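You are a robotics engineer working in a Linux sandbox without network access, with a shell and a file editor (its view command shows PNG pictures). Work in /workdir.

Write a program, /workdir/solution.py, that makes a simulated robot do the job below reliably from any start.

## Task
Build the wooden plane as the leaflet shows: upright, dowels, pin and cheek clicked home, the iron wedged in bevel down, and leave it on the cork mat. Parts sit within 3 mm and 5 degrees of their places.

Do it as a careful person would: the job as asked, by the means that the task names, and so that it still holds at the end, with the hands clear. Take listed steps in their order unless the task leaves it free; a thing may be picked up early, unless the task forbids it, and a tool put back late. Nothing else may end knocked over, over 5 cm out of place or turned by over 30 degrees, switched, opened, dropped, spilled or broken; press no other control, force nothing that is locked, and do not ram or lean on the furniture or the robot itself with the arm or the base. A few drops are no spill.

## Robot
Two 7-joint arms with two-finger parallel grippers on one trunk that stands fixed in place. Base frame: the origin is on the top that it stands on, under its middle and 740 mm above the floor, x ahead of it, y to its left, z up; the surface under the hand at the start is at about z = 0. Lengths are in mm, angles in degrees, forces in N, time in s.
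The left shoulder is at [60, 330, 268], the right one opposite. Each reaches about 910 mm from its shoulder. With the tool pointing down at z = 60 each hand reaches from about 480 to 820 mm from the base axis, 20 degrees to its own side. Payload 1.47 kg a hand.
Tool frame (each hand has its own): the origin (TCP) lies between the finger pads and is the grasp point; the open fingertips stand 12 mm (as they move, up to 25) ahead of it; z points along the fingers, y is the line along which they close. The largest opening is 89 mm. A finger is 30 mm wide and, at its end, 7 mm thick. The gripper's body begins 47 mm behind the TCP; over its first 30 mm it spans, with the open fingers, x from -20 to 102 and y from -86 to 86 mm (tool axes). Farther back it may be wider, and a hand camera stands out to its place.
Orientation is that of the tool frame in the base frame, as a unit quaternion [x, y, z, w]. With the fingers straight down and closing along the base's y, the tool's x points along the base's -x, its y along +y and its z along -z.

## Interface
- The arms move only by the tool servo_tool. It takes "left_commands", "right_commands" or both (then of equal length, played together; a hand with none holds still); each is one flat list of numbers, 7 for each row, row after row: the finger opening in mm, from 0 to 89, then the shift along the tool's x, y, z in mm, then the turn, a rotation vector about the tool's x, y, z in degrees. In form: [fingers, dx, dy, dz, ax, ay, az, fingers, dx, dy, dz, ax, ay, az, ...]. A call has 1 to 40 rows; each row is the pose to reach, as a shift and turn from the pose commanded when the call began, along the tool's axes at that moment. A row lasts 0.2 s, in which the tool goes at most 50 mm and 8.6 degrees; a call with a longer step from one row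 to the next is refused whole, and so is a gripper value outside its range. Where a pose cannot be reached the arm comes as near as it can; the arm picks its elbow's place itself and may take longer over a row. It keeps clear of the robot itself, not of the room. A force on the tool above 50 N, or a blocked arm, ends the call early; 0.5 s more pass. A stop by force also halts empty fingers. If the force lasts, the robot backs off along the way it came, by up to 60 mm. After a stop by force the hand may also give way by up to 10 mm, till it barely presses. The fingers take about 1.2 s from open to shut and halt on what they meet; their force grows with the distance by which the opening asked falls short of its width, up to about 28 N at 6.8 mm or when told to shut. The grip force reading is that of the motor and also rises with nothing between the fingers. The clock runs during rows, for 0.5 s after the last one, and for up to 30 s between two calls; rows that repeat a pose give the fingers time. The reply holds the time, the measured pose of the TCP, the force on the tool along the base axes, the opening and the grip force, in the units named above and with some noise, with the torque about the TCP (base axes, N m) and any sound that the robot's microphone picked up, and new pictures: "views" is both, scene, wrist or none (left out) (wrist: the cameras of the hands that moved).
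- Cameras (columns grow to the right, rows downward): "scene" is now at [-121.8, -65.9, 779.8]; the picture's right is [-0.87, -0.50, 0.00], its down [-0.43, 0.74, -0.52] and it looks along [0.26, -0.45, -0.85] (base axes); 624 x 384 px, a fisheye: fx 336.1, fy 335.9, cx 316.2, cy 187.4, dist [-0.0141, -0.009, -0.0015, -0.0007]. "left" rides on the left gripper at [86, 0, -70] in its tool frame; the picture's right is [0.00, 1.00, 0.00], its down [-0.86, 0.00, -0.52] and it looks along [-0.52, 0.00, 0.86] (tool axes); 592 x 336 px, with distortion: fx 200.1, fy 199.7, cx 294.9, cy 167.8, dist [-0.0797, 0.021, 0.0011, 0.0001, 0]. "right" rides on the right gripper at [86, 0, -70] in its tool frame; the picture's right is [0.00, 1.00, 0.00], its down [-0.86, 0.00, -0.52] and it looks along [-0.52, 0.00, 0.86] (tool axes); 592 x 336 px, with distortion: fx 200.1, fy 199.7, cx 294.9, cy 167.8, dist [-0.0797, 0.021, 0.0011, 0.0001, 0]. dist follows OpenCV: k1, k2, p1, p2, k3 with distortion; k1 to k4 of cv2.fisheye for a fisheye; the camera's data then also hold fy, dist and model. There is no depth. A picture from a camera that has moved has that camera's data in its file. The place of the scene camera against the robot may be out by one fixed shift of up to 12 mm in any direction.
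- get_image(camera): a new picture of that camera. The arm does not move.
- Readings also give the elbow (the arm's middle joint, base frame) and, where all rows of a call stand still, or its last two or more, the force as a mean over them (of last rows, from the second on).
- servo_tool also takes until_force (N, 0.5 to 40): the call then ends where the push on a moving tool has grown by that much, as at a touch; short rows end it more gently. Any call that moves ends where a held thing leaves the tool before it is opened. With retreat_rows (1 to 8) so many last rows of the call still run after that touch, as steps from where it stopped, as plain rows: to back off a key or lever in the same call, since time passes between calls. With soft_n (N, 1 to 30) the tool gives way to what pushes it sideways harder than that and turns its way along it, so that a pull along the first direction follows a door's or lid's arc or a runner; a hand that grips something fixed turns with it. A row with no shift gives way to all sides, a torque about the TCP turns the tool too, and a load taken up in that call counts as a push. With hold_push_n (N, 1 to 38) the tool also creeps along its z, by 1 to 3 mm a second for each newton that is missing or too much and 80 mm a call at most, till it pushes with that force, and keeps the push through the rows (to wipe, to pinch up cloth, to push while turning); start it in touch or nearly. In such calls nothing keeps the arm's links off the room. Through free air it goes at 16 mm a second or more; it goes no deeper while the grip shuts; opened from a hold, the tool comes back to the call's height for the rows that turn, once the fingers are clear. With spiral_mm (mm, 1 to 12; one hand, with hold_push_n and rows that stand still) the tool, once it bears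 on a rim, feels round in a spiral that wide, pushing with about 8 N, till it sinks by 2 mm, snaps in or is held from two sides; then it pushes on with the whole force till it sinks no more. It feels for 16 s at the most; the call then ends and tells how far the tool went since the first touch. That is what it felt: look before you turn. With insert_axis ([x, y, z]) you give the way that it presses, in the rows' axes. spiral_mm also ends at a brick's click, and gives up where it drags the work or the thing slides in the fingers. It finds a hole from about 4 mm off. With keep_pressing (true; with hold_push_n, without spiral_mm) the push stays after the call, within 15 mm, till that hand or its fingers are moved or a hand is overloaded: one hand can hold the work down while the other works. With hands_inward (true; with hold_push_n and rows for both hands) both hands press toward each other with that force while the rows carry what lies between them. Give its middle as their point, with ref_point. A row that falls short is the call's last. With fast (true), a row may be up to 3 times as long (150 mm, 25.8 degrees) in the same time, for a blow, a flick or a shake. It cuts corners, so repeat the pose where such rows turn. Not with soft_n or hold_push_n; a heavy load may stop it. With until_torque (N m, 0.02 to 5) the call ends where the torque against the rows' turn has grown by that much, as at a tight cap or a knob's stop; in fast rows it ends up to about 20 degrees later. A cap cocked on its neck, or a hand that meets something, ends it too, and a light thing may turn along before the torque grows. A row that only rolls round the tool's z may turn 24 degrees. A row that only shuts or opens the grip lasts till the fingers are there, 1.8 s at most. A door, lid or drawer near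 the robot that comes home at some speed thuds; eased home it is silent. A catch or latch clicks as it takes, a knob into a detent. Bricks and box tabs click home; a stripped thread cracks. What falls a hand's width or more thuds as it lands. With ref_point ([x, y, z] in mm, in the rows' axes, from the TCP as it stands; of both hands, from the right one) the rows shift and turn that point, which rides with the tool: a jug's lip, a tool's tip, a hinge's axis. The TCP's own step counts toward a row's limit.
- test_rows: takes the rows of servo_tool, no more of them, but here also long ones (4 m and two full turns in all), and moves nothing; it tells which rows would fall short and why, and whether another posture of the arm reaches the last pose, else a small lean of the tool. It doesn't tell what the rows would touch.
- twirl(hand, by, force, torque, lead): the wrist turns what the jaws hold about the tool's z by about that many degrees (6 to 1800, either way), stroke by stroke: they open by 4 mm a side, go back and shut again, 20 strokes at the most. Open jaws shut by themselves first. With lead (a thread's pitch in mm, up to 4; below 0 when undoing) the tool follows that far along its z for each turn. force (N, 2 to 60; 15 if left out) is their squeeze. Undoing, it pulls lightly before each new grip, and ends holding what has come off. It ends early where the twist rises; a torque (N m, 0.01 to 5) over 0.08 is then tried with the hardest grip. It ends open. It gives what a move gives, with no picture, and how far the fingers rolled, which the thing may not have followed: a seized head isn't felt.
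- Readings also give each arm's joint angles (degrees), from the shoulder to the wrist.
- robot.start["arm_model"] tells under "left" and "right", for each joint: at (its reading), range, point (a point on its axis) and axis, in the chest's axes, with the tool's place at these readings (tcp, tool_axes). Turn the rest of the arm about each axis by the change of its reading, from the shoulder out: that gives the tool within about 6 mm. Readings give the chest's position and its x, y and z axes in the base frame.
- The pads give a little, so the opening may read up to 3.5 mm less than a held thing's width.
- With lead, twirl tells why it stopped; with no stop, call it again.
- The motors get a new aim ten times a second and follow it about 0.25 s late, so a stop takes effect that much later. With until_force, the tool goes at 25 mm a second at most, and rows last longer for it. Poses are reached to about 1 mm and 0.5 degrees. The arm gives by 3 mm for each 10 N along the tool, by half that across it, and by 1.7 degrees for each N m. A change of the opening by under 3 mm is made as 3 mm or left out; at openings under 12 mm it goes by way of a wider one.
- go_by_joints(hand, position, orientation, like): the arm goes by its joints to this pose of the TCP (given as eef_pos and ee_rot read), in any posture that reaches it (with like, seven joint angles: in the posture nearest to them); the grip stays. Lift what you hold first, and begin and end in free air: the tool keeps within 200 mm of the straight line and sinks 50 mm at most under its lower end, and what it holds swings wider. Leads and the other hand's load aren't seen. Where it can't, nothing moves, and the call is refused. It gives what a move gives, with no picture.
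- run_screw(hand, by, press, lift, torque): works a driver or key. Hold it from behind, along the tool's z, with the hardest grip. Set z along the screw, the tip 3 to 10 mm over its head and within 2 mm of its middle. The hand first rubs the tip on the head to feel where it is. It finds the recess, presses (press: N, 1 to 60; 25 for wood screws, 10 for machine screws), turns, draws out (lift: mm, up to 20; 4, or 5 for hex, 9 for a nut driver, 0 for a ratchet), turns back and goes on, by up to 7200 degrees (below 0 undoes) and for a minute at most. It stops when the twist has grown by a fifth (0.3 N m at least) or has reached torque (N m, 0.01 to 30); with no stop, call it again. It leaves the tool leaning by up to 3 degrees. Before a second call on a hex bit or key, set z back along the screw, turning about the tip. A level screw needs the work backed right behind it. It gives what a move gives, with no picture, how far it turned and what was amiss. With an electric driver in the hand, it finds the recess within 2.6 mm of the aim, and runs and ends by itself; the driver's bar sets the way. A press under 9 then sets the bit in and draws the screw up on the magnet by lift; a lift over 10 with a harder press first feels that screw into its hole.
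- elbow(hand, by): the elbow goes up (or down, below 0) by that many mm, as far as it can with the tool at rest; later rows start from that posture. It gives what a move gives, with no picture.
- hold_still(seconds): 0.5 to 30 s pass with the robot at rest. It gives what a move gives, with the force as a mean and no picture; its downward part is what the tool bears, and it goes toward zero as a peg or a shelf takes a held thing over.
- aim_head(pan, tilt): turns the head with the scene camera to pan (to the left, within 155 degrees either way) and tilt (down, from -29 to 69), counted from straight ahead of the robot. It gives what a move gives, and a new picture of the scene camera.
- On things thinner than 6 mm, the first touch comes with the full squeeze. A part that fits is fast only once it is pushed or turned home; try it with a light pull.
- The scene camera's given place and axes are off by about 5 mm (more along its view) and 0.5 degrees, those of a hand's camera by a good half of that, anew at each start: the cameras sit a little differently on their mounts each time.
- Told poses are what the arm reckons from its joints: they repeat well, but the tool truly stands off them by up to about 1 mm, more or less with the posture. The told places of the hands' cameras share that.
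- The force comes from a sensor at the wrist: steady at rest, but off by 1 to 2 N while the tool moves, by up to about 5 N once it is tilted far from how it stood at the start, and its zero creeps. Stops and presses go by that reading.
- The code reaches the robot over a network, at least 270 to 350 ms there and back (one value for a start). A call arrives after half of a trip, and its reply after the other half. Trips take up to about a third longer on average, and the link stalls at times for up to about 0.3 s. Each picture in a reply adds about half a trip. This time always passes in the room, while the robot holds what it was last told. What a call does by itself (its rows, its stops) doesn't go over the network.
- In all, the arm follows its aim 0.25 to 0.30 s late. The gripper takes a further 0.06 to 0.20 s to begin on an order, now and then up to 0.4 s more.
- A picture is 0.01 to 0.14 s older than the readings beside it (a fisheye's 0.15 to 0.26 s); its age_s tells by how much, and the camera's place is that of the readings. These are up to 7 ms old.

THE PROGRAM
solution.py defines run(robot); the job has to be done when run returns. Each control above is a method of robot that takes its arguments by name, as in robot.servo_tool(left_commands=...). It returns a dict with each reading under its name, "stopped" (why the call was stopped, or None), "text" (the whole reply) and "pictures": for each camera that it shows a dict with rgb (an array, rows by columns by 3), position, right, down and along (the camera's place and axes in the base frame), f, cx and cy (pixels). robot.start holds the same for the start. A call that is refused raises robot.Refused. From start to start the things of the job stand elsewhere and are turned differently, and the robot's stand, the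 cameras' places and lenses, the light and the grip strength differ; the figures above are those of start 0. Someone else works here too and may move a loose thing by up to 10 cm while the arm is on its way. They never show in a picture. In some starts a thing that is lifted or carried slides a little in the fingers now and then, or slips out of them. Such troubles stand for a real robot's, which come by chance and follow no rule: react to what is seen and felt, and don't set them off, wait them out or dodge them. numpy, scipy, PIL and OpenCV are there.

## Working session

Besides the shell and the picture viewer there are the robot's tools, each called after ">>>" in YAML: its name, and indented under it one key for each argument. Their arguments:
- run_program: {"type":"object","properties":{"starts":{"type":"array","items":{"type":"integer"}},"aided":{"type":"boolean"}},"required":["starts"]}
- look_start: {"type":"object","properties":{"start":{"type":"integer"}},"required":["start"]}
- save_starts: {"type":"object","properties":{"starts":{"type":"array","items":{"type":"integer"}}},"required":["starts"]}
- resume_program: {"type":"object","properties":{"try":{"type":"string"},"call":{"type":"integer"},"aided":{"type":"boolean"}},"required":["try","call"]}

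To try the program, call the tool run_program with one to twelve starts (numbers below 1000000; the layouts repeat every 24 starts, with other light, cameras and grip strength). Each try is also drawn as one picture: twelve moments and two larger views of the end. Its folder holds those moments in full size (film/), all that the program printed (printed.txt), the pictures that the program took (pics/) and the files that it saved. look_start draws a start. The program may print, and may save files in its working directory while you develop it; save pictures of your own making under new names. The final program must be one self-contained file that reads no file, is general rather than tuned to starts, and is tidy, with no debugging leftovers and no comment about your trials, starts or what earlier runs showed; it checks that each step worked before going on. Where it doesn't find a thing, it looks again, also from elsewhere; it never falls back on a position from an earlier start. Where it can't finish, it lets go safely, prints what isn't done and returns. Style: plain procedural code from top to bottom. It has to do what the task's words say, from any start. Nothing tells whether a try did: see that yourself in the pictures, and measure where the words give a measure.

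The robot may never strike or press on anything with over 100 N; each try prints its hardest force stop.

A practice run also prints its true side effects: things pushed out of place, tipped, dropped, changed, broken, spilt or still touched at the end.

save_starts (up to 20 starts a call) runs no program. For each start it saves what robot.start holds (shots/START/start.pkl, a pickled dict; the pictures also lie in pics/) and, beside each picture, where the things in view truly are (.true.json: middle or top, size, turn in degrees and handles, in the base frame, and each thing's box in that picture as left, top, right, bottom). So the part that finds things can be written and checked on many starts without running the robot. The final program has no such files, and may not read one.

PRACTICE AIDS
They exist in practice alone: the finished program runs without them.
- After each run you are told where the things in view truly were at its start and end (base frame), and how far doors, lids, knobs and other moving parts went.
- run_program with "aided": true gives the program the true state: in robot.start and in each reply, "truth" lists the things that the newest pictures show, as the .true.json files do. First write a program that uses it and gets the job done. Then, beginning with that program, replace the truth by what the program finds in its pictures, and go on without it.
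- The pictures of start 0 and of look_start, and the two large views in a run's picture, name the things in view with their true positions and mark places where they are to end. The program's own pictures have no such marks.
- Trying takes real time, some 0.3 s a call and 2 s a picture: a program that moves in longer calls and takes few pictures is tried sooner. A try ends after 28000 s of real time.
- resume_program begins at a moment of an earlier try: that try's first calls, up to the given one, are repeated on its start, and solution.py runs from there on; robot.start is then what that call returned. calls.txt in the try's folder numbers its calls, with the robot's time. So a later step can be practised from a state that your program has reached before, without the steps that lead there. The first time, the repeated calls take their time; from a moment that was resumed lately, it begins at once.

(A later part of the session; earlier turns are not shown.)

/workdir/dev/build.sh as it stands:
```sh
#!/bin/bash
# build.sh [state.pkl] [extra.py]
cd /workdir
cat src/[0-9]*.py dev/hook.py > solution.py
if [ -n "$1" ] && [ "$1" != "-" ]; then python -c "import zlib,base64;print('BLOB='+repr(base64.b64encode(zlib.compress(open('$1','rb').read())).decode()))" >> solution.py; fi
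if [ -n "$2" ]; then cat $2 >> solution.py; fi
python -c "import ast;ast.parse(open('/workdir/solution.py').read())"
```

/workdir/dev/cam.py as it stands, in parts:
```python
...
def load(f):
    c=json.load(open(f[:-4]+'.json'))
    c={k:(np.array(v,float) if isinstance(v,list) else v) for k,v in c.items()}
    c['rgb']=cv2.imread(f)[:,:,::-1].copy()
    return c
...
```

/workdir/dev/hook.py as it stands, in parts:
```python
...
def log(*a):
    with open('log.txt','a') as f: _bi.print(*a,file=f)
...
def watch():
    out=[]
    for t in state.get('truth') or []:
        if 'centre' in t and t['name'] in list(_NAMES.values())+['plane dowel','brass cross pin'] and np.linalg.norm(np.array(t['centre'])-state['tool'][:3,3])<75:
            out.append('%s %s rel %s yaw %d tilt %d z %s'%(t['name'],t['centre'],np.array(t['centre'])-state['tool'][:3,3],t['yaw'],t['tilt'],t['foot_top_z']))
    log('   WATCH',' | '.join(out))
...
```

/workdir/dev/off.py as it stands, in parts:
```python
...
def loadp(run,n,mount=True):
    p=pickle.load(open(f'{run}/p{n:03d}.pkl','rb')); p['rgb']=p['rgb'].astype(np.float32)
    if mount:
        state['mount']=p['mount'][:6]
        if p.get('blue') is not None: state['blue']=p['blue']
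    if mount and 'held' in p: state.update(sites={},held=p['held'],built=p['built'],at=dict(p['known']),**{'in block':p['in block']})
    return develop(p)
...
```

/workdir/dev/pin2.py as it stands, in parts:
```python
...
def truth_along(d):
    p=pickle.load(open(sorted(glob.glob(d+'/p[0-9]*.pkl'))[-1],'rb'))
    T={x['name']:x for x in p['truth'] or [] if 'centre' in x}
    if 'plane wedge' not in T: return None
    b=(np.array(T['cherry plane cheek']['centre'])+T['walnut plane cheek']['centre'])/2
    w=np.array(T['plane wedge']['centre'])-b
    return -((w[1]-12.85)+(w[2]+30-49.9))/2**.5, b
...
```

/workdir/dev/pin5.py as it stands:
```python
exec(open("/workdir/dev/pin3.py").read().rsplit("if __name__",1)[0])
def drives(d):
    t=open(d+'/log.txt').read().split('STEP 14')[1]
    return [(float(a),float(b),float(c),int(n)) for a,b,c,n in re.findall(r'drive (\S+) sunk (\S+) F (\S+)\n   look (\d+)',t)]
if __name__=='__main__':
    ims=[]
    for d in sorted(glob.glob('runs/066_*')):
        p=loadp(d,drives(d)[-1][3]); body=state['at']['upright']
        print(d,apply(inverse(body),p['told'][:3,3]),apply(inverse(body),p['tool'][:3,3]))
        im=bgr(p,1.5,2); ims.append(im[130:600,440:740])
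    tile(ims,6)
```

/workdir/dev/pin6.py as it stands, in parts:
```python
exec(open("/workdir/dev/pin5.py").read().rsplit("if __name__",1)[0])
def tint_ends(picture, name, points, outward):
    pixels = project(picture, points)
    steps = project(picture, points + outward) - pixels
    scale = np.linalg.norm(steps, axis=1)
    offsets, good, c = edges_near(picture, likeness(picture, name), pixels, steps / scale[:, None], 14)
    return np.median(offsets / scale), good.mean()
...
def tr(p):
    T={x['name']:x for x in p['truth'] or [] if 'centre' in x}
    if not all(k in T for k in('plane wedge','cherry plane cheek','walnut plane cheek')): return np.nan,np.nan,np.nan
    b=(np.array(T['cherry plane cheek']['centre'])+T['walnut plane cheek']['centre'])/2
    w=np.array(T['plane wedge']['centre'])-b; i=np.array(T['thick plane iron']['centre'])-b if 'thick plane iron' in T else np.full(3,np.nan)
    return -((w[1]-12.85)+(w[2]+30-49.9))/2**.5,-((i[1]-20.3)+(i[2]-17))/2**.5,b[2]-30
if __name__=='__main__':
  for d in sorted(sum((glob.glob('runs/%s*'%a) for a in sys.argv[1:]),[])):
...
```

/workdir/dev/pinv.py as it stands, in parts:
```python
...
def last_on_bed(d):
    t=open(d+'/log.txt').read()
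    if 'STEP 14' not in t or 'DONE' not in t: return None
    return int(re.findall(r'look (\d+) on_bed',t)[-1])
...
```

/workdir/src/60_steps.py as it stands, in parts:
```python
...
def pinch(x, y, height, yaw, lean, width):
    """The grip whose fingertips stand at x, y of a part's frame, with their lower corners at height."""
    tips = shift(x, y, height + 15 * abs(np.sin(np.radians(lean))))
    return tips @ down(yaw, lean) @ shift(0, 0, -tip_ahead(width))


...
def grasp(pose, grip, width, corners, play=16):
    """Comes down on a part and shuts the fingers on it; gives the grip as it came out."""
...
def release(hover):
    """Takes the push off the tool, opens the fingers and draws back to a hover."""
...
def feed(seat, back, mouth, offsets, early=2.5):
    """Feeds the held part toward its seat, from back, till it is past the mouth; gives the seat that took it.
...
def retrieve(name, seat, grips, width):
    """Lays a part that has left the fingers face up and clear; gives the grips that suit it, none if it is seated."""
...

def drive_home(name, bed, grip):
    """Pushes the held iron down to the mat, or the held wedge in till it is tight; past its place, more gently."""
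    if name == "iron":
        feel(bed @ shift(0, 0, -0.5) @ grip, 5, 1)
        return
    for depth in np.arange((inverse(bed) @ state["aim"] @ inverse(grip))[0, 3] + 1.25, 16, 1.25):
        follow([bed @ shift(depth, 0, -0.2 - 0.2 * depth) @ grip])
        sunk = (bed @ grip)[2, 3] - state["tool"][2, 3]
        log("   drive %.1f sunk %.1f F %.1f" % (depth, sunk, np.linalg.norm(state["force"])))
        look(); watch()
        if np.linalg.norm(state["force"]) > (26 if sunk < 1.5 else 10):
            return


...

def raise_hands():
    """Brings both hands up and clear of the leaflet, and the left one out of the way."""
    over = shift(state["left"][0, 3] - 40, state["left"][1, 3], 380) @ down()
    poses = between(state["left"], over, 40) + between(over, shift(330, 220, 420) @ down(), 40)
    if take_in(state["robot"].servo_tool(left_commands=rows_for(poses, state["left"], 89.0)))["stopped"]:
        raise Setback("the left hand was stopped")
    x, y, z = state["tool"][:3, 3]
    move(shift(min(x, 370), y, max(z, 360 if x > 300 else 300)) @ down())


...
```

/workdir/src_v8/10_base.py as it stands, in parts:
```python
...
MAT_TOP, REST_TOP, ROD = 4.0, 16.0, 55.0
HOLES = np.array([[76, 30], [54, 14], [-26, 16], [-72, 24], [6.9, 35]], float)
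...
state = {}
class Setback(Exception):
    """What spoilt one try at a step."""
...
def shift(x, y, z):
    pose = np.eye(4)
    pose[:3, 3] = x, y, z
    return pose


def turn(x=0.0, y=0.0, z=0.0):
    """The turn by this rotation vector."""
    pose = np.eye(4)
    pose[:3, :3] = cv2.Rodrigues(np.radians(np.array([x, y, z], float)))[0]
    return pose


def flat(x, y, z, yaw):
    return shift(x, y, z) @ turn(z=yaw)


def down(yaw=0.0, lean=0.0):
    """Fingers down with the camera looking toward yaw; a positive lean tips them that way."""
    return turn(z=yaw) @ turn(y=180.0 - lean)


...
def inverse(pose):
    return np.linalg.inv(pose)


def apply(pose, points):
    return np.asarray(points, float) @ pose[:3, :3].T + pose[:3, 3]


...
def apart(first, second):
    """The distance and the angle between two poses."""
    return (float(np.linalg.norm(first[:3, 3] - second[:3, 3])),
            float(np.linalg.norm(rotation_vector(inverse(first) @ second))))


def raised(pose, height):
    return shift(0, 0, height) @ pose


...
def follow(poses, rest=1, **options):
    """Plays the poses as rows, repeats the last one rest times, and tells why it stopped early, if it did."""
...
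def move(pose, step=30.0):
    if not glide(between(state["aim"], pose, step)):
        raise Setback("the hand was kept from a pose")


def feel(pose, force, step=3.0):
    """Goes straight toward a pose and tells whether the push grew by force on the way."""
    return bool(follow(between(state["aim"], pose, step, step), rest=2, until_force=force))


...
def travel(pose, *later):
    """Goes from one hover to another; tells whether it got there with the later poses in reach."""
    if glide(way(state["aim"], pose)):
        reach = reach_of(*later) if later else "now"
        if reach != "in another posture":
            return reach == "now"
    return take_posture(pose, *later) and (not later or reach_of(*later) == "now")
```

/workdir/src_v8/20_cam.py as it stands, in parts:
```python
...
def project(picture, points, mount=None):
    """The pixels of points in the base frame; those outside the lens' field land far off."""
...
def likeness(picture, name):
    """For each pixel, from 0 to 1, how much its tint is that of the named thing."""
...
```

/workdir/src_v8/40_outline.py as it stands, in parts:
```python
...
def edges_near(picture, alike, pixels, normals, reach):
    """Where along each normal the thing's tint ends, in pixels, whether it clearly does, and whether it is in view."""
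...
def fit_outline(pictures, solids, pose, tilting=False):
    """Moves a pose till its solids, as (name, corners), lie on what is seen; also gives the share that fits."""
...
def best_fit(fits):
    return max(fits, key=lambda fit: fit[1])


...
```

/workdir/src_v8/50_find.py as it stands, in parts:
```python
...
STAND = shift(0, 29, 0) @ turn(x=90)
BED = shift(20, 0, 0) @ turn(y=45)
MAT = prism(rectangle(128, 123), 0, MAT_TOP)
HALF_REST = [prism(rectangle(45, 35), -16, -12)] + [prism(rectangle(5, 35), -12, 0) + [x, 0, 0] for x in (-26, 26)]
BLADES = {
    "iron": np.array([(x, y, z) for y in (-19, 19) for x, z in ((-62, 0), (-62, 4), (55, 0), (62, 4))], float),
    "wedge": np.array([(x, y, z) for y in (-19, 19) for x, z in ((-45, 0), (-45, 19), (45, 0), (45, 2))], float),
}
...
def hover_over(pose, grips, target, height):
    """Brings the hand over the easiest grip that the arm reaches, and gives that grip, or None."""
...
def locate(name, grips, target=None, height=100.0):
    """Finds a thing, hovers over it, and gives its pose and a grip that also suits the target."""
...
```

```bash
cd /workdir && cat > dev/fdir.py <<'E'
import re,sys,glob,numpy as np
for d in sorted(sum((glob.glob('runs/%s*'%a) for a in sys.argv[1:]),[])):
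    t=open(d+'/log.txt').read()
    if 'STEP 14' not in t: continue
    t=t.split('STEP 14')[1]
    R=re.findall(r'drive_home<fit_blade  t\d+ \[(.*?)\] F \[(.*?)\].*\n   drive (\S+) sunk (\S+)',t)
    o=[]
    for p,f,a,s in R[-11:]:
        f=np.array(eval(f)); o.append('%s:%d/%d/%d'%(s,round((f[1]+f[2])*.707),round((f[2]-f[1])*.707),round(f[0])))
    print(d[5:],' '.join(o))
E
echo 'sunk: along / normal / side'; python dev/fdir.py 066 065_start227 065_start229 065_start234 059_start186 054_start142
```

```text
sunk: along / normal / side
054_start142 -3.1:5/2/0 -1.9:5/3/0 -1.3:5/2/0 -0.8:6/3/1 0.0:8/4/2 0.7:11/6/1 1.1:12/6/1 1.6:15/9/1
059_start186 -2.8:3/1/2 -1.9:3/3/1 -0.7:3/3/1 -0.1:3/3/2 0.6:4/3/2 1.4:7/5/0 1.8:8/5/1 2.5:11/7/0 2.8:12/7/0
065_start227 -2.7:5/7/-1 -2.1:8/8/0 -1.4:11/10/-2 -1.0:12/11/-2 -0.4:12/9/1 0.4:15/11/-1 0.6:17/12/-1 0.8:20/15/-2 0.9:24/16/0
065_start229 -6.3:13/7/-2 -5.7:14/7/-1 -5.4:17/10/-1 -5.0:18/10/-1 -4.3:19/12/-2 -3.8:20/11/0 -3.0:20/13/-2 -1.9:22/12/-1 -0.5:21/14/-2 0.2:20/14/-2 0.4:23/15/-2
065_start234 -3.0:2/2/0 -2.1:3/2/-1 -1.4:3/2/0 -0.8:5/4/-1 -0.4:7/4/-1 0.3:7/5/0 0.8:8/6/-2 2.0:10/6/0
066_start142 -2.7:9/8/0 -2.2:11/9/0 -1.5:11/8/2 -0.8:13/11/0 -0.5:14/10/2 -0.0:14/10/2 0.7:16/13/2 1.0:22/15/1
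066_start168 -3.0:5/3/-2 -2.0:6/4/-2 -1.5:5/4/-2 -0.4:7/4/-2 0.0:8/7/-3 0.7:8/7/-3 0.8:13/9/-4 1.0:16/10/-2 1.0:18/10/-2 1.1:24/15/-3
066_start186 -2.8:3/2/2 -2.4:3/2/1 -1.2:3/3/1 -0.4:3/3/1 0.6:5/4/0 1.0:5/3/2 1.6:9/5/1
066_start205 -2.9:2/2/0 -1.9:2/1/0 -1.4:3/2/0 -0.3:4/3/0 0.1:6/5/0 0.7:6/5/0 1.5:8/5/1 1.6:10/7/0
066_start210 -2.8:2/2/-2 -1.9:2/2/-2 -1.5:4/3/-2 0.1:2/2/-1 0.9:4/4/-2 1.2:5/5/-1 1.7:8/6/-3
066_start218 -2.8:1/1/0 -2.0:3/2/0 -0.7:3/2/0 -0.2:4/3/0 0.6:5/3/1 0.8:7/5/-1 0.9:11/6/0 1.0:17/8/-2 1.0:21/8/1 1.1:26/11/-2
066_start225 -2.8:2/1/1 -2.2:2/1/3 -1.4:3/2/2 -0.0:4/3/3 0.4:4/3/2 0.6:8/5/1 0.7:13/6/3 0.8:18/8/2 0.8:21/11/1 0.9:27/11/3
066_start227 -2.5:2/0/0 -1.9:2/1/-1 -0.9:3/2/-1 -0.2:6/3/0 0.3:8/4/0 0.5:12/7/0 0.6:12/7/-2 0.7:17/8/-1 0.7:20/11/-2 0.8:25/12/0
066_start229 -3.0:2/1/0 -1.9:3/2/-1 -1.0:3/2/-1 -0.3:2/2/-2 0.1:6/4/-2 0.4:8/4/-1 0.5:12/6/-1 0.6:16/8/-1 0.6:21/9/0 0.7:27/10/0
066_start230 -3.3:4/2/-1 -2.5:4/2/-1 -1.1:4/2/-2 -0.3:7/4/-2 -0.0:6/4/-1 0.8:7/5/-1 1.4:9/7/-2 1.6:11/5/1
066_start231 -3.2:3/3/1 -1.6:3/3/1 -0.7:3/3/1 -0.1:4/5/1 0.2:6/4/2 0.9:9/6/1 1.1:11/7/0 1.3:16/8/2 1.3:19/10/2 1.4:23/13/-1
066_start234 -2.8:3/1/0 -2.3:4/2/0 -1.0:5/4/-1 -0.6:6/4/-2 -0.0:7/5/0 0.4:9/7/-2 1.5:11/7/-1 2.1:12/7/-1
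```

```bash
cd /workdir && cat > dev/irons.py <<'E'
import re,sys,glob,numpy as np,pickle
def rel(d,n):
    p=pickle.load(open('%s/p%03d.pkl'%(d,n),'rb'))
    T={x['name']:x for x in p['truth'] or [] if 'centre' in x}
    if not all(k in T for k in('thick plane iron','cherry plane cheek','walnut plane cheek')): return 'none'
    b=(np.array(T['cherry plane cheek']['centre'])+T['walnut plane cheek']['centre'])/2
    i=np.array(T['thick plane iron']['centre'])-b
    return '(%.1f %.1f t%.1f z%s b%.1f,%.1f)'%(i[1],i[2],T['thick plane iron']['tilt'],T['thick plane iron']['foot_top_z'],b[1],b[2])
rows=[]
for d in sorted(sum((glob.glob('runs/%s*'%a) for a in sys.argv[1:]),[])):
    t=open(d+'/log.txt').read()
    if 'STEP 14' not in t or 'DONE' not in t: continue
    a,b=t.split('STEP 14'); 
    c=re.findall(r'CHECK iron \[\s*(\S+)',a)[-1]
    n0=int(re.findall(r'look (\d+) on_bed',a)[-1]); n1=int(re.findall(r'look (\d+) feed_blade',b)[-1]); n2=int(re.findall(r'look (\d+) on_bed',b)[-1])
    f=re.findall(r'feel<drive_home.*F (\[.*?\]).*?(TOUCH)?\s*\n',a)[-1]
    rows.append((float(c),'%s check %s %s after iron %s before wedge %s end %s'%(d[5:],c,f,rel(d,n0),rel(d,n1),rel(d,n2))))
for r in sorted(rows): print(r[1])
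E
python dev/irons.py 066 065 064 | sed 's/\.0//g'
```

```text
066_start142 check -18 ('[1.2, 0.8, -0.1]', '') after iron (18.5 16 t43 z[1, 90] b-331.5,30) before wedge (18 15 t43 z[1, 89] b-331,30) end (19 15 t44 z[1, 91] b-332,31)
065_start231 check -0.98 ('[0.6, 0.2, -1.9]', '') after iron (19 16 t44 z[1, 90] b-333,30) before wedge (19 16 t44 z[1, 90] b-333,30) end (20.5 17 t45 z[2, 92] b-336.5,30)
066_start234 check -0.81 ('[0, -0.8, 2.5]', '') after iron (18.5 15 t43 z[1, 90] b-332.5,30) before wedge (18.5 15 t43 z[1, 90] b-332.5,30) end (20.5 16 t45 z[1, 92] b-336.5,31)
065_start234 check -0.54 ('[0.4, -1.5, 1.4]', '') after iron (18 15 t43 z[1, 90] b-330,30) before wedge (18 15 t43 z[1, 90] b-330,30) end (20.5 16.5 t45 z[1, 92] b-333.5,30.5)
066_start230 check -0.31 ('[-1, -0.1, -0.4]', '') after iron (18 15 t43 z[1, 89] b-331,30) before wedge (18 15 t43 z[1, 89] b-331,30) end (20.5 17 t45 z[1, 92] b-335.5,30)
065_start230 check 04 ('[-1.2, 0.3, -0.9]', '') after iron (18.5 15 t43 z[1, 89] b-331.5,30) before wedge (18.5 15 t43 z[1, 89] b-331.5,30) end (21 17 t45 z[1, 92] b-335,30)
065_start233 check 0.1 ('[0, -0.8, -1.4]', '') after iron (18 15 t43 z[1, 89] b-330,30) before wedge (18 15 t43 z[1, 89] b-330,30) end (21 17 t45 z[1, 92] b-334,30)
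066_start205 check 0.1 ('[1, -0.7, -1]', '') after iron (18 16 t43 z[1, 90] b-330,30) before wedge (18 16 t43 z[1, 90] b-330,30) end (20.5 17 t45 z[1, 92] b-333.5,30)
065_start236 check 0.12 ('[-0.2, 0, -1.8]', '') after iron (18 15 t43 z[1, 89] b-330,30) before wedge (18 15 t43 z[1, 89] b-330,30) end (19.5 17 t45 z[1, 92] b-333.5,30)
066_start231 check 0.18 ('[0.7, -1.6, 1.2]', '') after iron (18 15 t43 z[1, 89] b-332,30) before wedge (18 15 t43 z[1, 89] b-332,30) end (20 17 t45 z[1, 92] b-334,30)
064_start223 check 0.34 ('[-0.3, -1.1, 0.9]', '') after iron (18 15 t43 z[1, 89] b-328,30) before wedge (18 15 t43 z[1, 89] b-328,30) end (20 17 t45 z[1, 92] b-331,30)
065_start225 check 0.39 ('[1.9, 0.2, -1.8]', '') after iron (18 16 t43 z[1, 90] b-332,30) before wedge (18 16 t43 z[1, 90] b-332,30) end (20 17 t45 z[1, 92] b-336,30)
064_start220 check 0.54 ('[-0.1, -1.1, -0.1]', '') after iron (18 15 t43 z[1, 90] b-331,30) before wedge (18 15 t43 z[1, 90] b-331,30) end (20 17 t45 z[1, 92] b-333,30)
065_start229 check 0.59 ('[-0.5, -2, 1.3]', '') after iron (18 15 t43 z[1, 89] b-331,30) before wedge (18 15 t43 z[2, 89] b-330,30) end (19.5 15 t45 z[1, 91] b-335.5,31)
065_start235 check 0.61 ('[-0.6, -0.9, -0.6]', '') after iron (18 15 t43 z[1, 89] b-332,30) before wedge (18 15 t43 z[1, 89] b-332,30) end (20 17 t45 z[1, 92] b-335,30)
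064_start218 check 0.69 ('[0.6, 0.1, -1.7]', '') after iron (18 15 t43 z[1, 89] b-332,30) before wedge (18 15 t43 z[1, 89] b-332,30) end (20.5 17 t45 z[1, 92] b-336.5,30)
066_start186 check 0.72 ('[2.1, -1.4, 0.6]', '') after iron (18 15 t43 z[1, 90] b-330,30) before wedge (18 15 t43 z[1, 90] b-330,30) end (20.5 15.5 t45 z[1, 91] b-332.5,30.5)
065_start232 check 0.76 ('[-0.6, -0.5, -0.3]', '') after iron (18 15 t43 z[1, 89] b-333,30) before wedge (18 15 t43 z[1, 89] b-333,30) end (21 17 t45 z[2, 92] b-336,30)
066_start168 check 0.82 ('[-1.7, -0.5, 1.9]', 'TOUCH') after iron (18 15 t43 z[1, 89] b-330,30) before wedge (18 15 t43 z[1, 89] b-330,30) end (21 17 t45 z[1, 92] b-334,30)
066_start225 check 0.85 ('[2.6, 0.2, -2]', '') after iron (18 15 t43 z[1, 89] b-329,30) before wedge (18 15 t43 z[1, 89] b-329,30) end (20 17 t45 z[2, 92] b-333,30)
064_start224 check 0.87 ('[-1.2, -0.5, 0.3]', '') after iron (17.5 16 t43 z[1, 90] b-330.5,30) before wedge (17.5 16 t43 z[1, 90] b-330.5,30) end (20 17 t45 z[1, 92] b-336,30)
064_start219 check 0.9 ('[0.5, -0.9, 1]', '') after iron (18.5 15 t43 z[1, 89] b-332.5,30) before wedge (18.5 15 t43 z[1, 89] b-332.5,30) end (20 17 t45 z[1, 92] b-335,30)
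064_start221 check 0.92 ('[-0.7, -0.4, -0.6]', '') after iron (18.5 16 t44 z[1, 90] b-330.5,30) before wedge (18.5 16 t44 z[1, 90] b-330.5,30) end (20.5 17 t45 z[1, 92] b-334.5,30)
066_start218 check 0.97 ('[0.4, 0.1, -1.8]', '') after iron (18 15 t43 z[1, 89] b-332,30) before wedge (18 15 t43 z[1, 89] b-332,30) end (20 17 t45 z[1, 92] b-336,30)
064_start216 check 13 ('[-1, -0.1, -2.4]', '') after iron (18 15 t43 z[1, 89] b-331,30) before wedge (18 15 t43 z[1, 89] b-331,30) end (19.5 17 t45 z[1, 92] b-335.5,30)
066_start229 check 1.17 ('[-0.7, -0.9, -0.4]', '') after iron (18 16 t43 z[1, 90] b-331,30) before wedge (18 16 t43 z[1, 90] b-331,30) end (20.5 17 t45 z[1, 92] b-335.5,30)
064_start213 check 1.22 ('[0.5, -0.8, -0.8]', '') after iron (18 15 t43 z[1, 89] b-333,30) before wedge (18 15 t43 z[1, 89] b-333,30) end (20.5 17 t45 z[1, 92] b-337.5,30)
065_start228 check 1.23 ('[-0.2, -3.8, 0.7]', '') after iron (18.5 15 t43 z[1, 89] b-331.5,30) before wedge (18.5 15 t43 z[1, 89] b-331.5,30) end (20.5 17 t45 z[1, 92] b-334.5,30)
066_start210 check 1.35 ('[-0.8, -1.5, 0.1]', '') after iron (18 16 t43 z[1, 90] b-330,30) before wedge (18 16 t43 z[1, 90] b-330,30) end (20 17 t45 z[1, 92] b-333,30)
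064_start215 check 1.4 ('[-0.8, -0.4, -0.3]', '') after iron (18 16 t44 z[1, 90] b-332,30) before wedge (18 16 t44 z[1, 90] b-332,30) end (20 17 t45 z[1, 92] b-335,30)
064_start222 check 1.52 ('[0.2, -0.2, -1.1]', '') after iron (18 15 t43 z[1, 89] b-332,30) before wedge (18 15 t43 z[1, 89] b-332,30) end (20.5 17 t45 z[1, 92] b-336.5,30)
064_start214 check 1.57 ('[0.5, -2, 1.8]', '') after iron (18 15 t43 z[1, 89] b-333,30) before wedge (18 15 t43 z[1, 89] b-333,30) end (20.5 17 t45 z[1, 92] b-335.5,30)
065_start226 check 1.97 ('[0.7, -0.7, -0.4]', '') after iron (18 15 t43 z[1, 89] b-332,30) before wedge (18 15 t43 z[1, 89] b-332,30) end (20 17 t45 z[1, 92] b-335,30)
064_start217 check 2. ('[0, -1.9, 1]', '') after iron (18.5 15 t43 z[1, 89] b-331.5,30) before wedge (18.5 15 t43 z[1, 89] b-331.5,30) end (19.5 17 t45 z[1, 92] b-334.5,30)
065_start227 check 25 ('[-0.7, -0.2, -0.9]', '') after iron (18 15 t43 z[1, 89] b-332,30) before wedge (18 15 t43 z[1, 89] b-332,30) end (19 15 t44 z[1, 90] b-332,31)
066_start227 check 2.35 ('[-0.6, -1.5, 1.6]', '') after iron (18 16 t43 z[1, 90] b-331,30) before wedge (18 16 t43 z[1, 90] b-331,30) end (20 17 t45 z[1, 92] b-334,30)
```

```bash
cd /workdir && for d in runs/066_* runs/065_* runs/064_* runs/054_start142 runs/059_start186; do echo -n "$d "; awk '/STEP 14/,/DONE/' $d/log.txt | grep -A1 'look .* feed_blade' | grep -o 'plane wedge \[[^|]*' | tail -1 | tr '\n' ' '; awk '/STEP 14/,/DONE/' $d/log.txt | grep 'feel<feed_blade' | grep -o 'F \[[^]]*\]' | tail -1; done | cut -c6-
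```

```text
066_start142 plane wedge [255.0, -275.0, 94.0] rel [ -0.5  -4.9 -37.6] yaw -91 tilt 52 z [53.0, 136.0] F [1.8, 0.9, 6.7]
066_start168 plane wedge [251.0, -274.0, 97.0] rel [ -0.2  -7.1 -34.8] yaw -90 tilt 50 z [56.0, 138.0] F [-2.1, 2.6, 2.4]
066_start186 plane wedge [254.0, -273.0, 98.0] rel [ -0.2  -8.3 -38.4] yaw -91 tilt 51 z [57.0, 138.0] F [2.0, 1.7, 1.0]
066_start205 plane wedge [254.0, -274.0, 97.0] rel [  0.1  -6.7 -34.9] yaw -90 tilt 51 z [57.0, 138.0] F [0.5, 1.3, -0.5]
066_start210 plane wedge [254.0, -273.0, 98.0] rel [ -0.3  -7.7 -38.4] yaw -90 tilt 51 z [57.0, 138.0] F [-1.0, 1.3, 1.0]
066_start218 plane wedge [253.0, -276.0, 98.0] rel [  0.   -6.6 -33.1] yaw -90 tilt 50 z [57.0, 138.0] F [0.8, 1.5, -1.1]
066_start225 plane wedge [252.0, -274.0, 97.0] rel [  0.3  -6.5 -34.2] yaw -90 tilt 51 z [57.0, 138.0] F [1.7, 1.8, -0.9]
066_start227 plane wedge [251.0, -275.0, 97.0] rel [ -0.9  -6.3 -34.1] yaw -90 tilt 50 z [57.0, 138.0] F [-0.6, 1.3, 0.4]
066_start229 plane wedge [252.0, -275.0, 97.0] rel [ -0.4  -6.2 -33.9] yaw -90 tilt 50 z [56.0, 138.0] F [-0.5, 1.5, 0.2]
066_start230 plane wedge [256.0, -275.0, 98.0] rel [ -0.3  -7.  -35.1] yaw -90 tilt 50 z [57.0, 138.0] F [-0.2, 2.3, 2.2]
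066_start231 plane wedge [253.0, -275.0, 96.0] rel [  0.8  -6.2 -36.3] yaw -89 tilt 53 z [54.0, 138.0] F [1.1, 0.1, 4.5]
066_start234 plane wedge [259.0, -277.0, 96.0] rel [  0.6  -8.9 -39.3] yaw -91 tilt 50 z [56.0, 137.0] F [-0.1, 0.9, 0.3]
065_start225 plane wedge [255.0, -277.0, 98.0] rel [  0.   -5.8 -32.4] yaw -91 tilt 50 z [57.0, 138.0] F [2.1, 2.0, -1.2]
065_start226 plane wedge [254.0, -275.0, 98.0] rel [  0.1  -6.7 -34.1] yaw -90 tilt 50 z [57.0, 138.0] F [1.0, 1.3, 0.8]
065_start227 plane wedge [255.0, -274.0, 95.0] rel [ -0.1  -4.  -36.3] yaw -90 tilt 52 z [54.0, 137.0] F [-0.1, 0.1, 7.0]
065_start228 plane wedge [255.0, -275.0, 97.0] rel [  0.6  -7.8 -34.3] yaw -91 tilt 50 z [56.0, 138.0] F [0.0, 0.0, 1.0]
065_start229 plane wedge [252.0, -272.0, 92.0] rel [  0.1  -3.5 -40.4] yaw -90 tilt 48 z [53.0, 132.0] F [-0.4, -0.4, -0.2]
065_start230 plane wedge [253.0, -275.0, 97.0] rel [ -0.2  -5.9 -35.3] yaw -90 tilt 51 z [56.0, 138.0] F [-0.4, 1.2, 0.6]
065_start231 plane wedge [254.0, -277.0, 97.0] rel [  0.   -6.8 -34.4] yaw -90 tilt 51 z [56.0, 138.0] F [0.9, 1.0, -0.7]
065_start232 plane wedge [253.0, -276.0, 97.0] rel [  0.6  -6.8 -33.9] yaw -90 tilt 51 z [56.0, 138.0] F [0.3, 1.7, 2.1]
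065_start233 plane wedge [251.0, -274.0, 97.0] rel [  0.6  -6.7 -34.3] yaw -89 tilt 51 z [57.0, 138.0] F [0.3, 0.7, 1.1]
065_start234 plane wedge [253.0, -274.0, 97.0] rel [ -0.2  -8.4 -39.4] yaw -90 tilt 50 z [57.0, 138.0] F [0.3, 1.1, 0.3]
065_start235 plane wedge [252.0, -276.0, 98.0] rel [  0.   -7.5 -34.1] yaw -90 tilt 50 z [57.0, 139.0] F [-0.8, 1.1, 1.8]
065_start236 plane wedge [252.0, -274.0, 98.0] rel [  0.3  -6.5 -33.1] yaw -91 tilt 50 z [57.0, 139.0] F [-0.1, 2.0, -0.1]
064_start213 plane wedge [256.0, -276.0, 98.0] rel [ -0.7  -6.  -34.3] yaw -91 tilt 50 z [57.0, 139.0] F [0.8, 1.2, -0.4]
064_start214 plane wedge [254.0, -276.0, 97.0] rel [ -0.6  -7.9 -34.8] yaw -90 tilt 50 z [57.0, 138.0] F [-0.5, 0.8, 3.8]
064_start215 plane wedge [258.0, -276.0, 98.0] rel [ -0.6  -6.6 -33.5] yaw -90 tilt 50 z [57.0, 138.0] F [-0.4, 1.3, 0.6]
064_start216 plane wedge [254.0, -275.0, 99.0] rel [  0.7  -6.1 -33.7] yaw -90 tilt 51 z [58.0, 140.0] F [-0.9, 2.2, -0.8]
064_start217 plane wedge [257.0, -275.0, 97.0] rel [ -0.8  -6.1 -34.5] yaw -91 tilt 50 z [57.0, 138.0] F [-0.9, 0.9, 2.3]
064_start218 plane wedge [255.0, -277.0, 98.0] rel [  0.1  -5.9 -34.7] yaw -91 tilt 51 z [57.0, 139.0] F [0.1, 1.0, -0.4]
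064_start219 plane wedge [249.0, -275.0, 97.0] rel [ -0.7  -7.9 -35.3] yaw -90 tilt 51 z [57.0, 138.0] F [0.1, 1.5, 2.8]
064_start220 plane wedge [253.0, -273.0, 96.0] rel [  0.3  -5.8 -35.3] yaw -90 tilt 52 z [55.0, 138.0] F [0.3, 0.5, 5.5]
064_start221 plane wedge [255.0, -275.0, 97.0] rel [ -0.8  -7.7 -34.6] yaw -91 tilt 50 z [57.0, 138.0] F [0.2, 1.2, 0.0]
064_start222 plane wedge [253.0, -276.0, 98.0] rel [ -0.8  -5.  -33.4] yaw -92 tilt 51 z [57.0, 139.0] F [0.7, 1.2, -0.1]
064_start223 plane wedge [253.0, -272.0, 96.0] rel [  0.1  -7.5 -34.7] yaw -91 tilt 50 z [55.0, 137.0] F [-0.7, 1.7, 3.4]
064_start224 plane wedge [254.0, -276.0, 97.0] rel [  0.2  -6.9 -34. ] yaw -92 tilt 50 z [56.0, 138.0] F [-1.8, 1.3, 2.5]
054_start142 plane wedge [252.0, -273.0, 96.0] rel [  0.1  -7.3 -36.4] yaw -90 tilt 50 z [56.0, 137.0] F [0.6, 2.5, 3.1]
059_start186 plane wedge [254.0, -273.0, 97.0] rel [ -0.5  -8.3 -38.9] yaw -91 tilt 51 z [56.0, 138.0] F [1.5, 1.1, 1.2]
```

```bash
cd /workdir && python - <<'E'
s=open('src/60_steps.py').read()
a=s.index('def drive_home(name, bed, grip):'); b=s.index('def raise_hands') if 'def raise_hands' in s else len(s)
print(repr(s[b-200:b]))
new='''def tint_ends(picture, name, pose):
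    """How far along a pose's x, from its y axis, the named thing's tint ends."""
    near, far = (project(picture, apply(pose, [(x, y, 0) for y in range(-10, 11, 2)])) for x in (0, 1))
    scale = np.linalg.norm(far - near, axis=1)
    offsets = edges_near(picture, likeness(picture, name), near, (far - near) / scale[:, None], 14)[0]
    return float(np.median(offsets / scale))


def wedge_depth(bed):
    """How far the wedge's butt is seen past its place; the pin tells how far the body has slid under the push."""
    picture, pin = look(), bed @ inverse(IN_BODY["wedge"]) @ shift(HOLES[4, 0], 0, HOLES[4, 1])
    x, _, z = apply(inverse(pin), picture["told"][:3, 3])
    slid = tint_ends(picture, "pin", pin @ shift(4 * np.hypot(x, z) / z, 0, 0))
    depth = -tint_ends(picture, "wedge", shift(*pin[:3, 0] * slid) @ bed @ flat(-45, 0, 0, 180))
    log("   DEPTH %.1f slid %.1f" % (depth, slid))
    return depth


def drive_home(name, bed, grip):
    """Pushes the held iron down to the mat, or the held wedge in till it is tight; past its place, more gently."""
    if name == "iron":
        feel(bed @ shift(0, 0, -0.5) @ grip, 5, 1)
        return
    for depth in np.arange((inverse(bed) @ state["aim"] @ inverse(grip))[0, 3] + 0.8, 16, 0.8):
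        follow([bed @ shift(depth, 0, -0.2 - 0.2 * depth) @ grip])
        force = np.linalg.norm(state["force"])
        log("   drive %.1f sunk %.1f F %.1f" % (depth, (bed @ grip)[2, 3] - state["tool"][2, 3], force))
        if force > 26 or (force > 8 and wedge_depth(bed) > 0.4):
            return


def on_bed(name, bed):
    """The pose of a blade whose thick end is seen on the bed, or None."""
    picture, (thick_end, thin_end) = look(), (BLADES[name][side * BLADES[name][:, 0] > 0] for side in (-1, 1))
    butt = [(name, np.vstack([thick_end, 0.65 * thick_end + 0.35 * thin_end]))]
    seen, fitting = best_fit(fit_outline([picture], butt, bed @ shift(x, 0, 0)) for x in (0, -10, -20, -30))
    log("   CHECK", name, (inverse(bed) @ seen)[:3, 3], "%.2f" % fitting); watch()
    return seen if fitting > 0.5 and abs((inverse(bed) @ seen)[1, 3]) < 5 and apart(bed, seen)[1] < 8 else None


def leave_on_bed(name, bed):
    """Lets go of a blade in the throat and gives its pose there."""
    release(raised(state["tool"] @ shift(0, 0, -30), 40))
    seen = on_bed(name, bed)
    if seen is None:
        raise Setback("it is not seen in the body")
    return seen


def feed_blade(name, grips, bed):
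    """Takes a blade from its rest and feeds it down the bed into the throat; gives the bed as felt, and the grip."""
    mouth, near, lift = (71.5, -18, 1.2) if name == "iron" else (56.3, -9, 0.5)
    source, grip = locate(name, grips, bed, 80)
    if name == "iron" and source[2, 3] < REST_TOP - 1:
        grip = raised(grip, 4)
    grip = grasp(source, grip, 38, BLADES[name])
    state["sites"].setdefault(name, source)
    move(raised(source @ grip, 10), 4)
    move(raised(source @ grip, 105), 15)
    back, across = -bed[:3, 0], bed[:3, 1]
    seat = bed @ shift(0, 0, 1.8) @ grip
    if not travel(raised(shift(*back * (mouth + 8)) @ seat, 45), seat):
        raise Setback("the arm did not get over the body")
    move(shift(*back * (mouth + 8)) @ seat, 10)
    look(); watch()
    place = feed(seat, back, mouth - 3, [across * 1.2 * side for side in (0, 1, -1, 2, -2, 3, -3)], early=4.5)
    bed = shift(*(place[:3, 3] - seat[:3, 3])) @ bed
    state["held"], state["clear height"] = None, 102.0
    feel(bed @ shift(near, 0, lift) @ grip, 8, 2)
    if name == "iron":
        drive_home(name, bed, grip)
    return bed, grip


def fit_blade(name):
    """Slides the iron down the bed to the sole, or drives the wedge in between the iron and the pin.

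    The wedge is gripped anew in the throat, since it may have slid in the fingers on its way there.
    """
    if name == "iron":
        grips = [pinch(-45, 0, -3.5, 180, -15, 38), pinch(-53, 0, -3, 0, 0, 38), pinch(-53, 0, -5, 0, -15, 38)]
    else:
        grips = [pinch(-30, 0, 1, yaw, lean, 38) for yaw, lean in ((180, -15), (0, 0), (0, -15), (0, 10))]
    bed, seen = locate("upright", [shift(-20, 0, 42) @ down(180, -35)], height=90)[0] @ IN_BODY[name], None
    if name in state["sites"]:
        grip = hover_over(bed, grips, None, 80)
        if grip is None:
            raise Setback("the arm did not get over the body")
        seen = on_bed(name, bed)
        if seen is None:
            grips = retrieve(name, bed, grips, 38)
            seen = None if grips else bed
    if seen is None:
        bed, grip = feed_blade(name, grips, bed)
        seen = leave_on_bed(name, bed)
    for _ in range(3):
        if name == "wedge" or (inverse(bed) @ seen)[0, 3] < -4:
            grip = grasp(seen, grip, 38, BLADES[name])
            state["held"], state["clear height"] = None, 102.0
            drive_home(name, bed, grip)
            seen = leave_on_bed(name, bed)
        if (inverse(bed) @ seen)[0, 3] > -4 and (name == "iron" or wedge_depth(bed) > -3):
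            state["built"].append((name, apply(inverse(STAND) @ IN_BODY[name], BLADES[name])))
            return
    raise Setback("it does not go home")
'''
s=s[:a]+new
open('src/60_steps.py','w').write(s)
s=open('src/50_find.py').read()
s=s.replace('BED = shift(20, 0, 0) @ turn(y=45)\n','BED = shift(20, 0, 0) @ turn(y=45)\nIN_BODY = {"iron": BED @ shift(-58, 0, 0), "wedge": BED @ shift(-55.7, 0, 4)}\n')
open('src/50_find.py','w').write(s)
E
head -c 300 src/90_run.py
cat > dev/pin7.py <<'E'
exec(open("/workdir/dev/pin5.py").read().rsplit("if __name__",1)[0])
src=open('/workdir/dev/pin6.py').read(); exec(src[src.index('def tr('):src.index('if __name__==')])
E=[];A=[]
for d in sorted(glob.glob('runs/066*')):
    for a,sunk,F,n in drives(d):
        if F<7: continue
        p=loadp(d,n); look=lambda:p; E.append(wedge_depth(state['at']['upright']@IN_BODY['wedge'])-tr(p)[0])
for d in sorted(glob.glob('runs/06[2-6]*')):
    try: p=loadp(d,last_on_bed(d)); t=truth_along(d)[0]
    except Exception: continue
    look=lambda:p; A.append(wedge_depth(state['at']['upright']@IN_BODY['wedge'])-t)
print(np.nanmean(E),np.nanstd(E),np.mean(A),np.std(A),min(A),max(A))
E
python dev/pin7.py
```

```text
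'y")\n        if (inverse(bed) @ seen)[0, 3] > -4:\n            state["built"].append((name, apply(inverse(STAND) @ in_body, BLADES[name])))\n            return\n    raise Setback("it does not go home")\n\n\n'


def carry_out(title, action, *arguments):
    """Tries a step till it has worked, and tells whether it has."""
    state["tried"] = []
    for state["tries"] in range(8):
        try:
            if state["tries"]:
                clear_hand()
            action(*arguments)
            return True-0.2140136319413789 0.622396905407461 -0.005176804006617701 0.566730439909852 -1.3557595223013277 1.89467554924483
```

```bash
cd /workdir && python - <<'E'
o=open('src_v8/60_steps.py').read()
s=open('src/60_steps.py').read()
if 'def raise_hands' not in s: s+='\n\n'+o[o.index('def raise_hands'):]
open('src/60_steps.py','w').write(s)
E
diff <(cat src_v8/[0-9]*.py) <(cat src/[0-9]*.py) | grep -c '^[<>]'; tail -45 src/60_steps.py | head -16; dev/build.sh; grep -c 'def raise_hands' solution.py
```

```text
69
            state["held"], state["clear height"] = None, 102.0
            drive_home(name, bed, grip)
            seen = leave_on_bed(name, bed)
        if (inverse(bed) @ seen)[0, 3] > -4 and (name == "iron" or wedge_depth(bed) > -3):
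            state["built"].append((name, apply(inverse(STAND) @ IN_BODY[name], BLADES[name])))
            return
    raise Setback("it does not go home")


def raise_hands():
    """Brings both hands up and clear of the leaflet, and the left one out of the way."""
    over = shift(state["left"][0, 3] - 40, state["left"][1, 3], 380) @ down()
    poses = between(state["left"], over, 40) + between(over, shift(330, 220, 420) @ down(), 40)
    if take_in(state["robot"].servo_tool(left_commands=rows_for(poses, state["left"], 89.0)))["stopped"]:
        raise Setback("the left hand was stopped")
    x, y, z = state["tool"][:3, 3]
1
```

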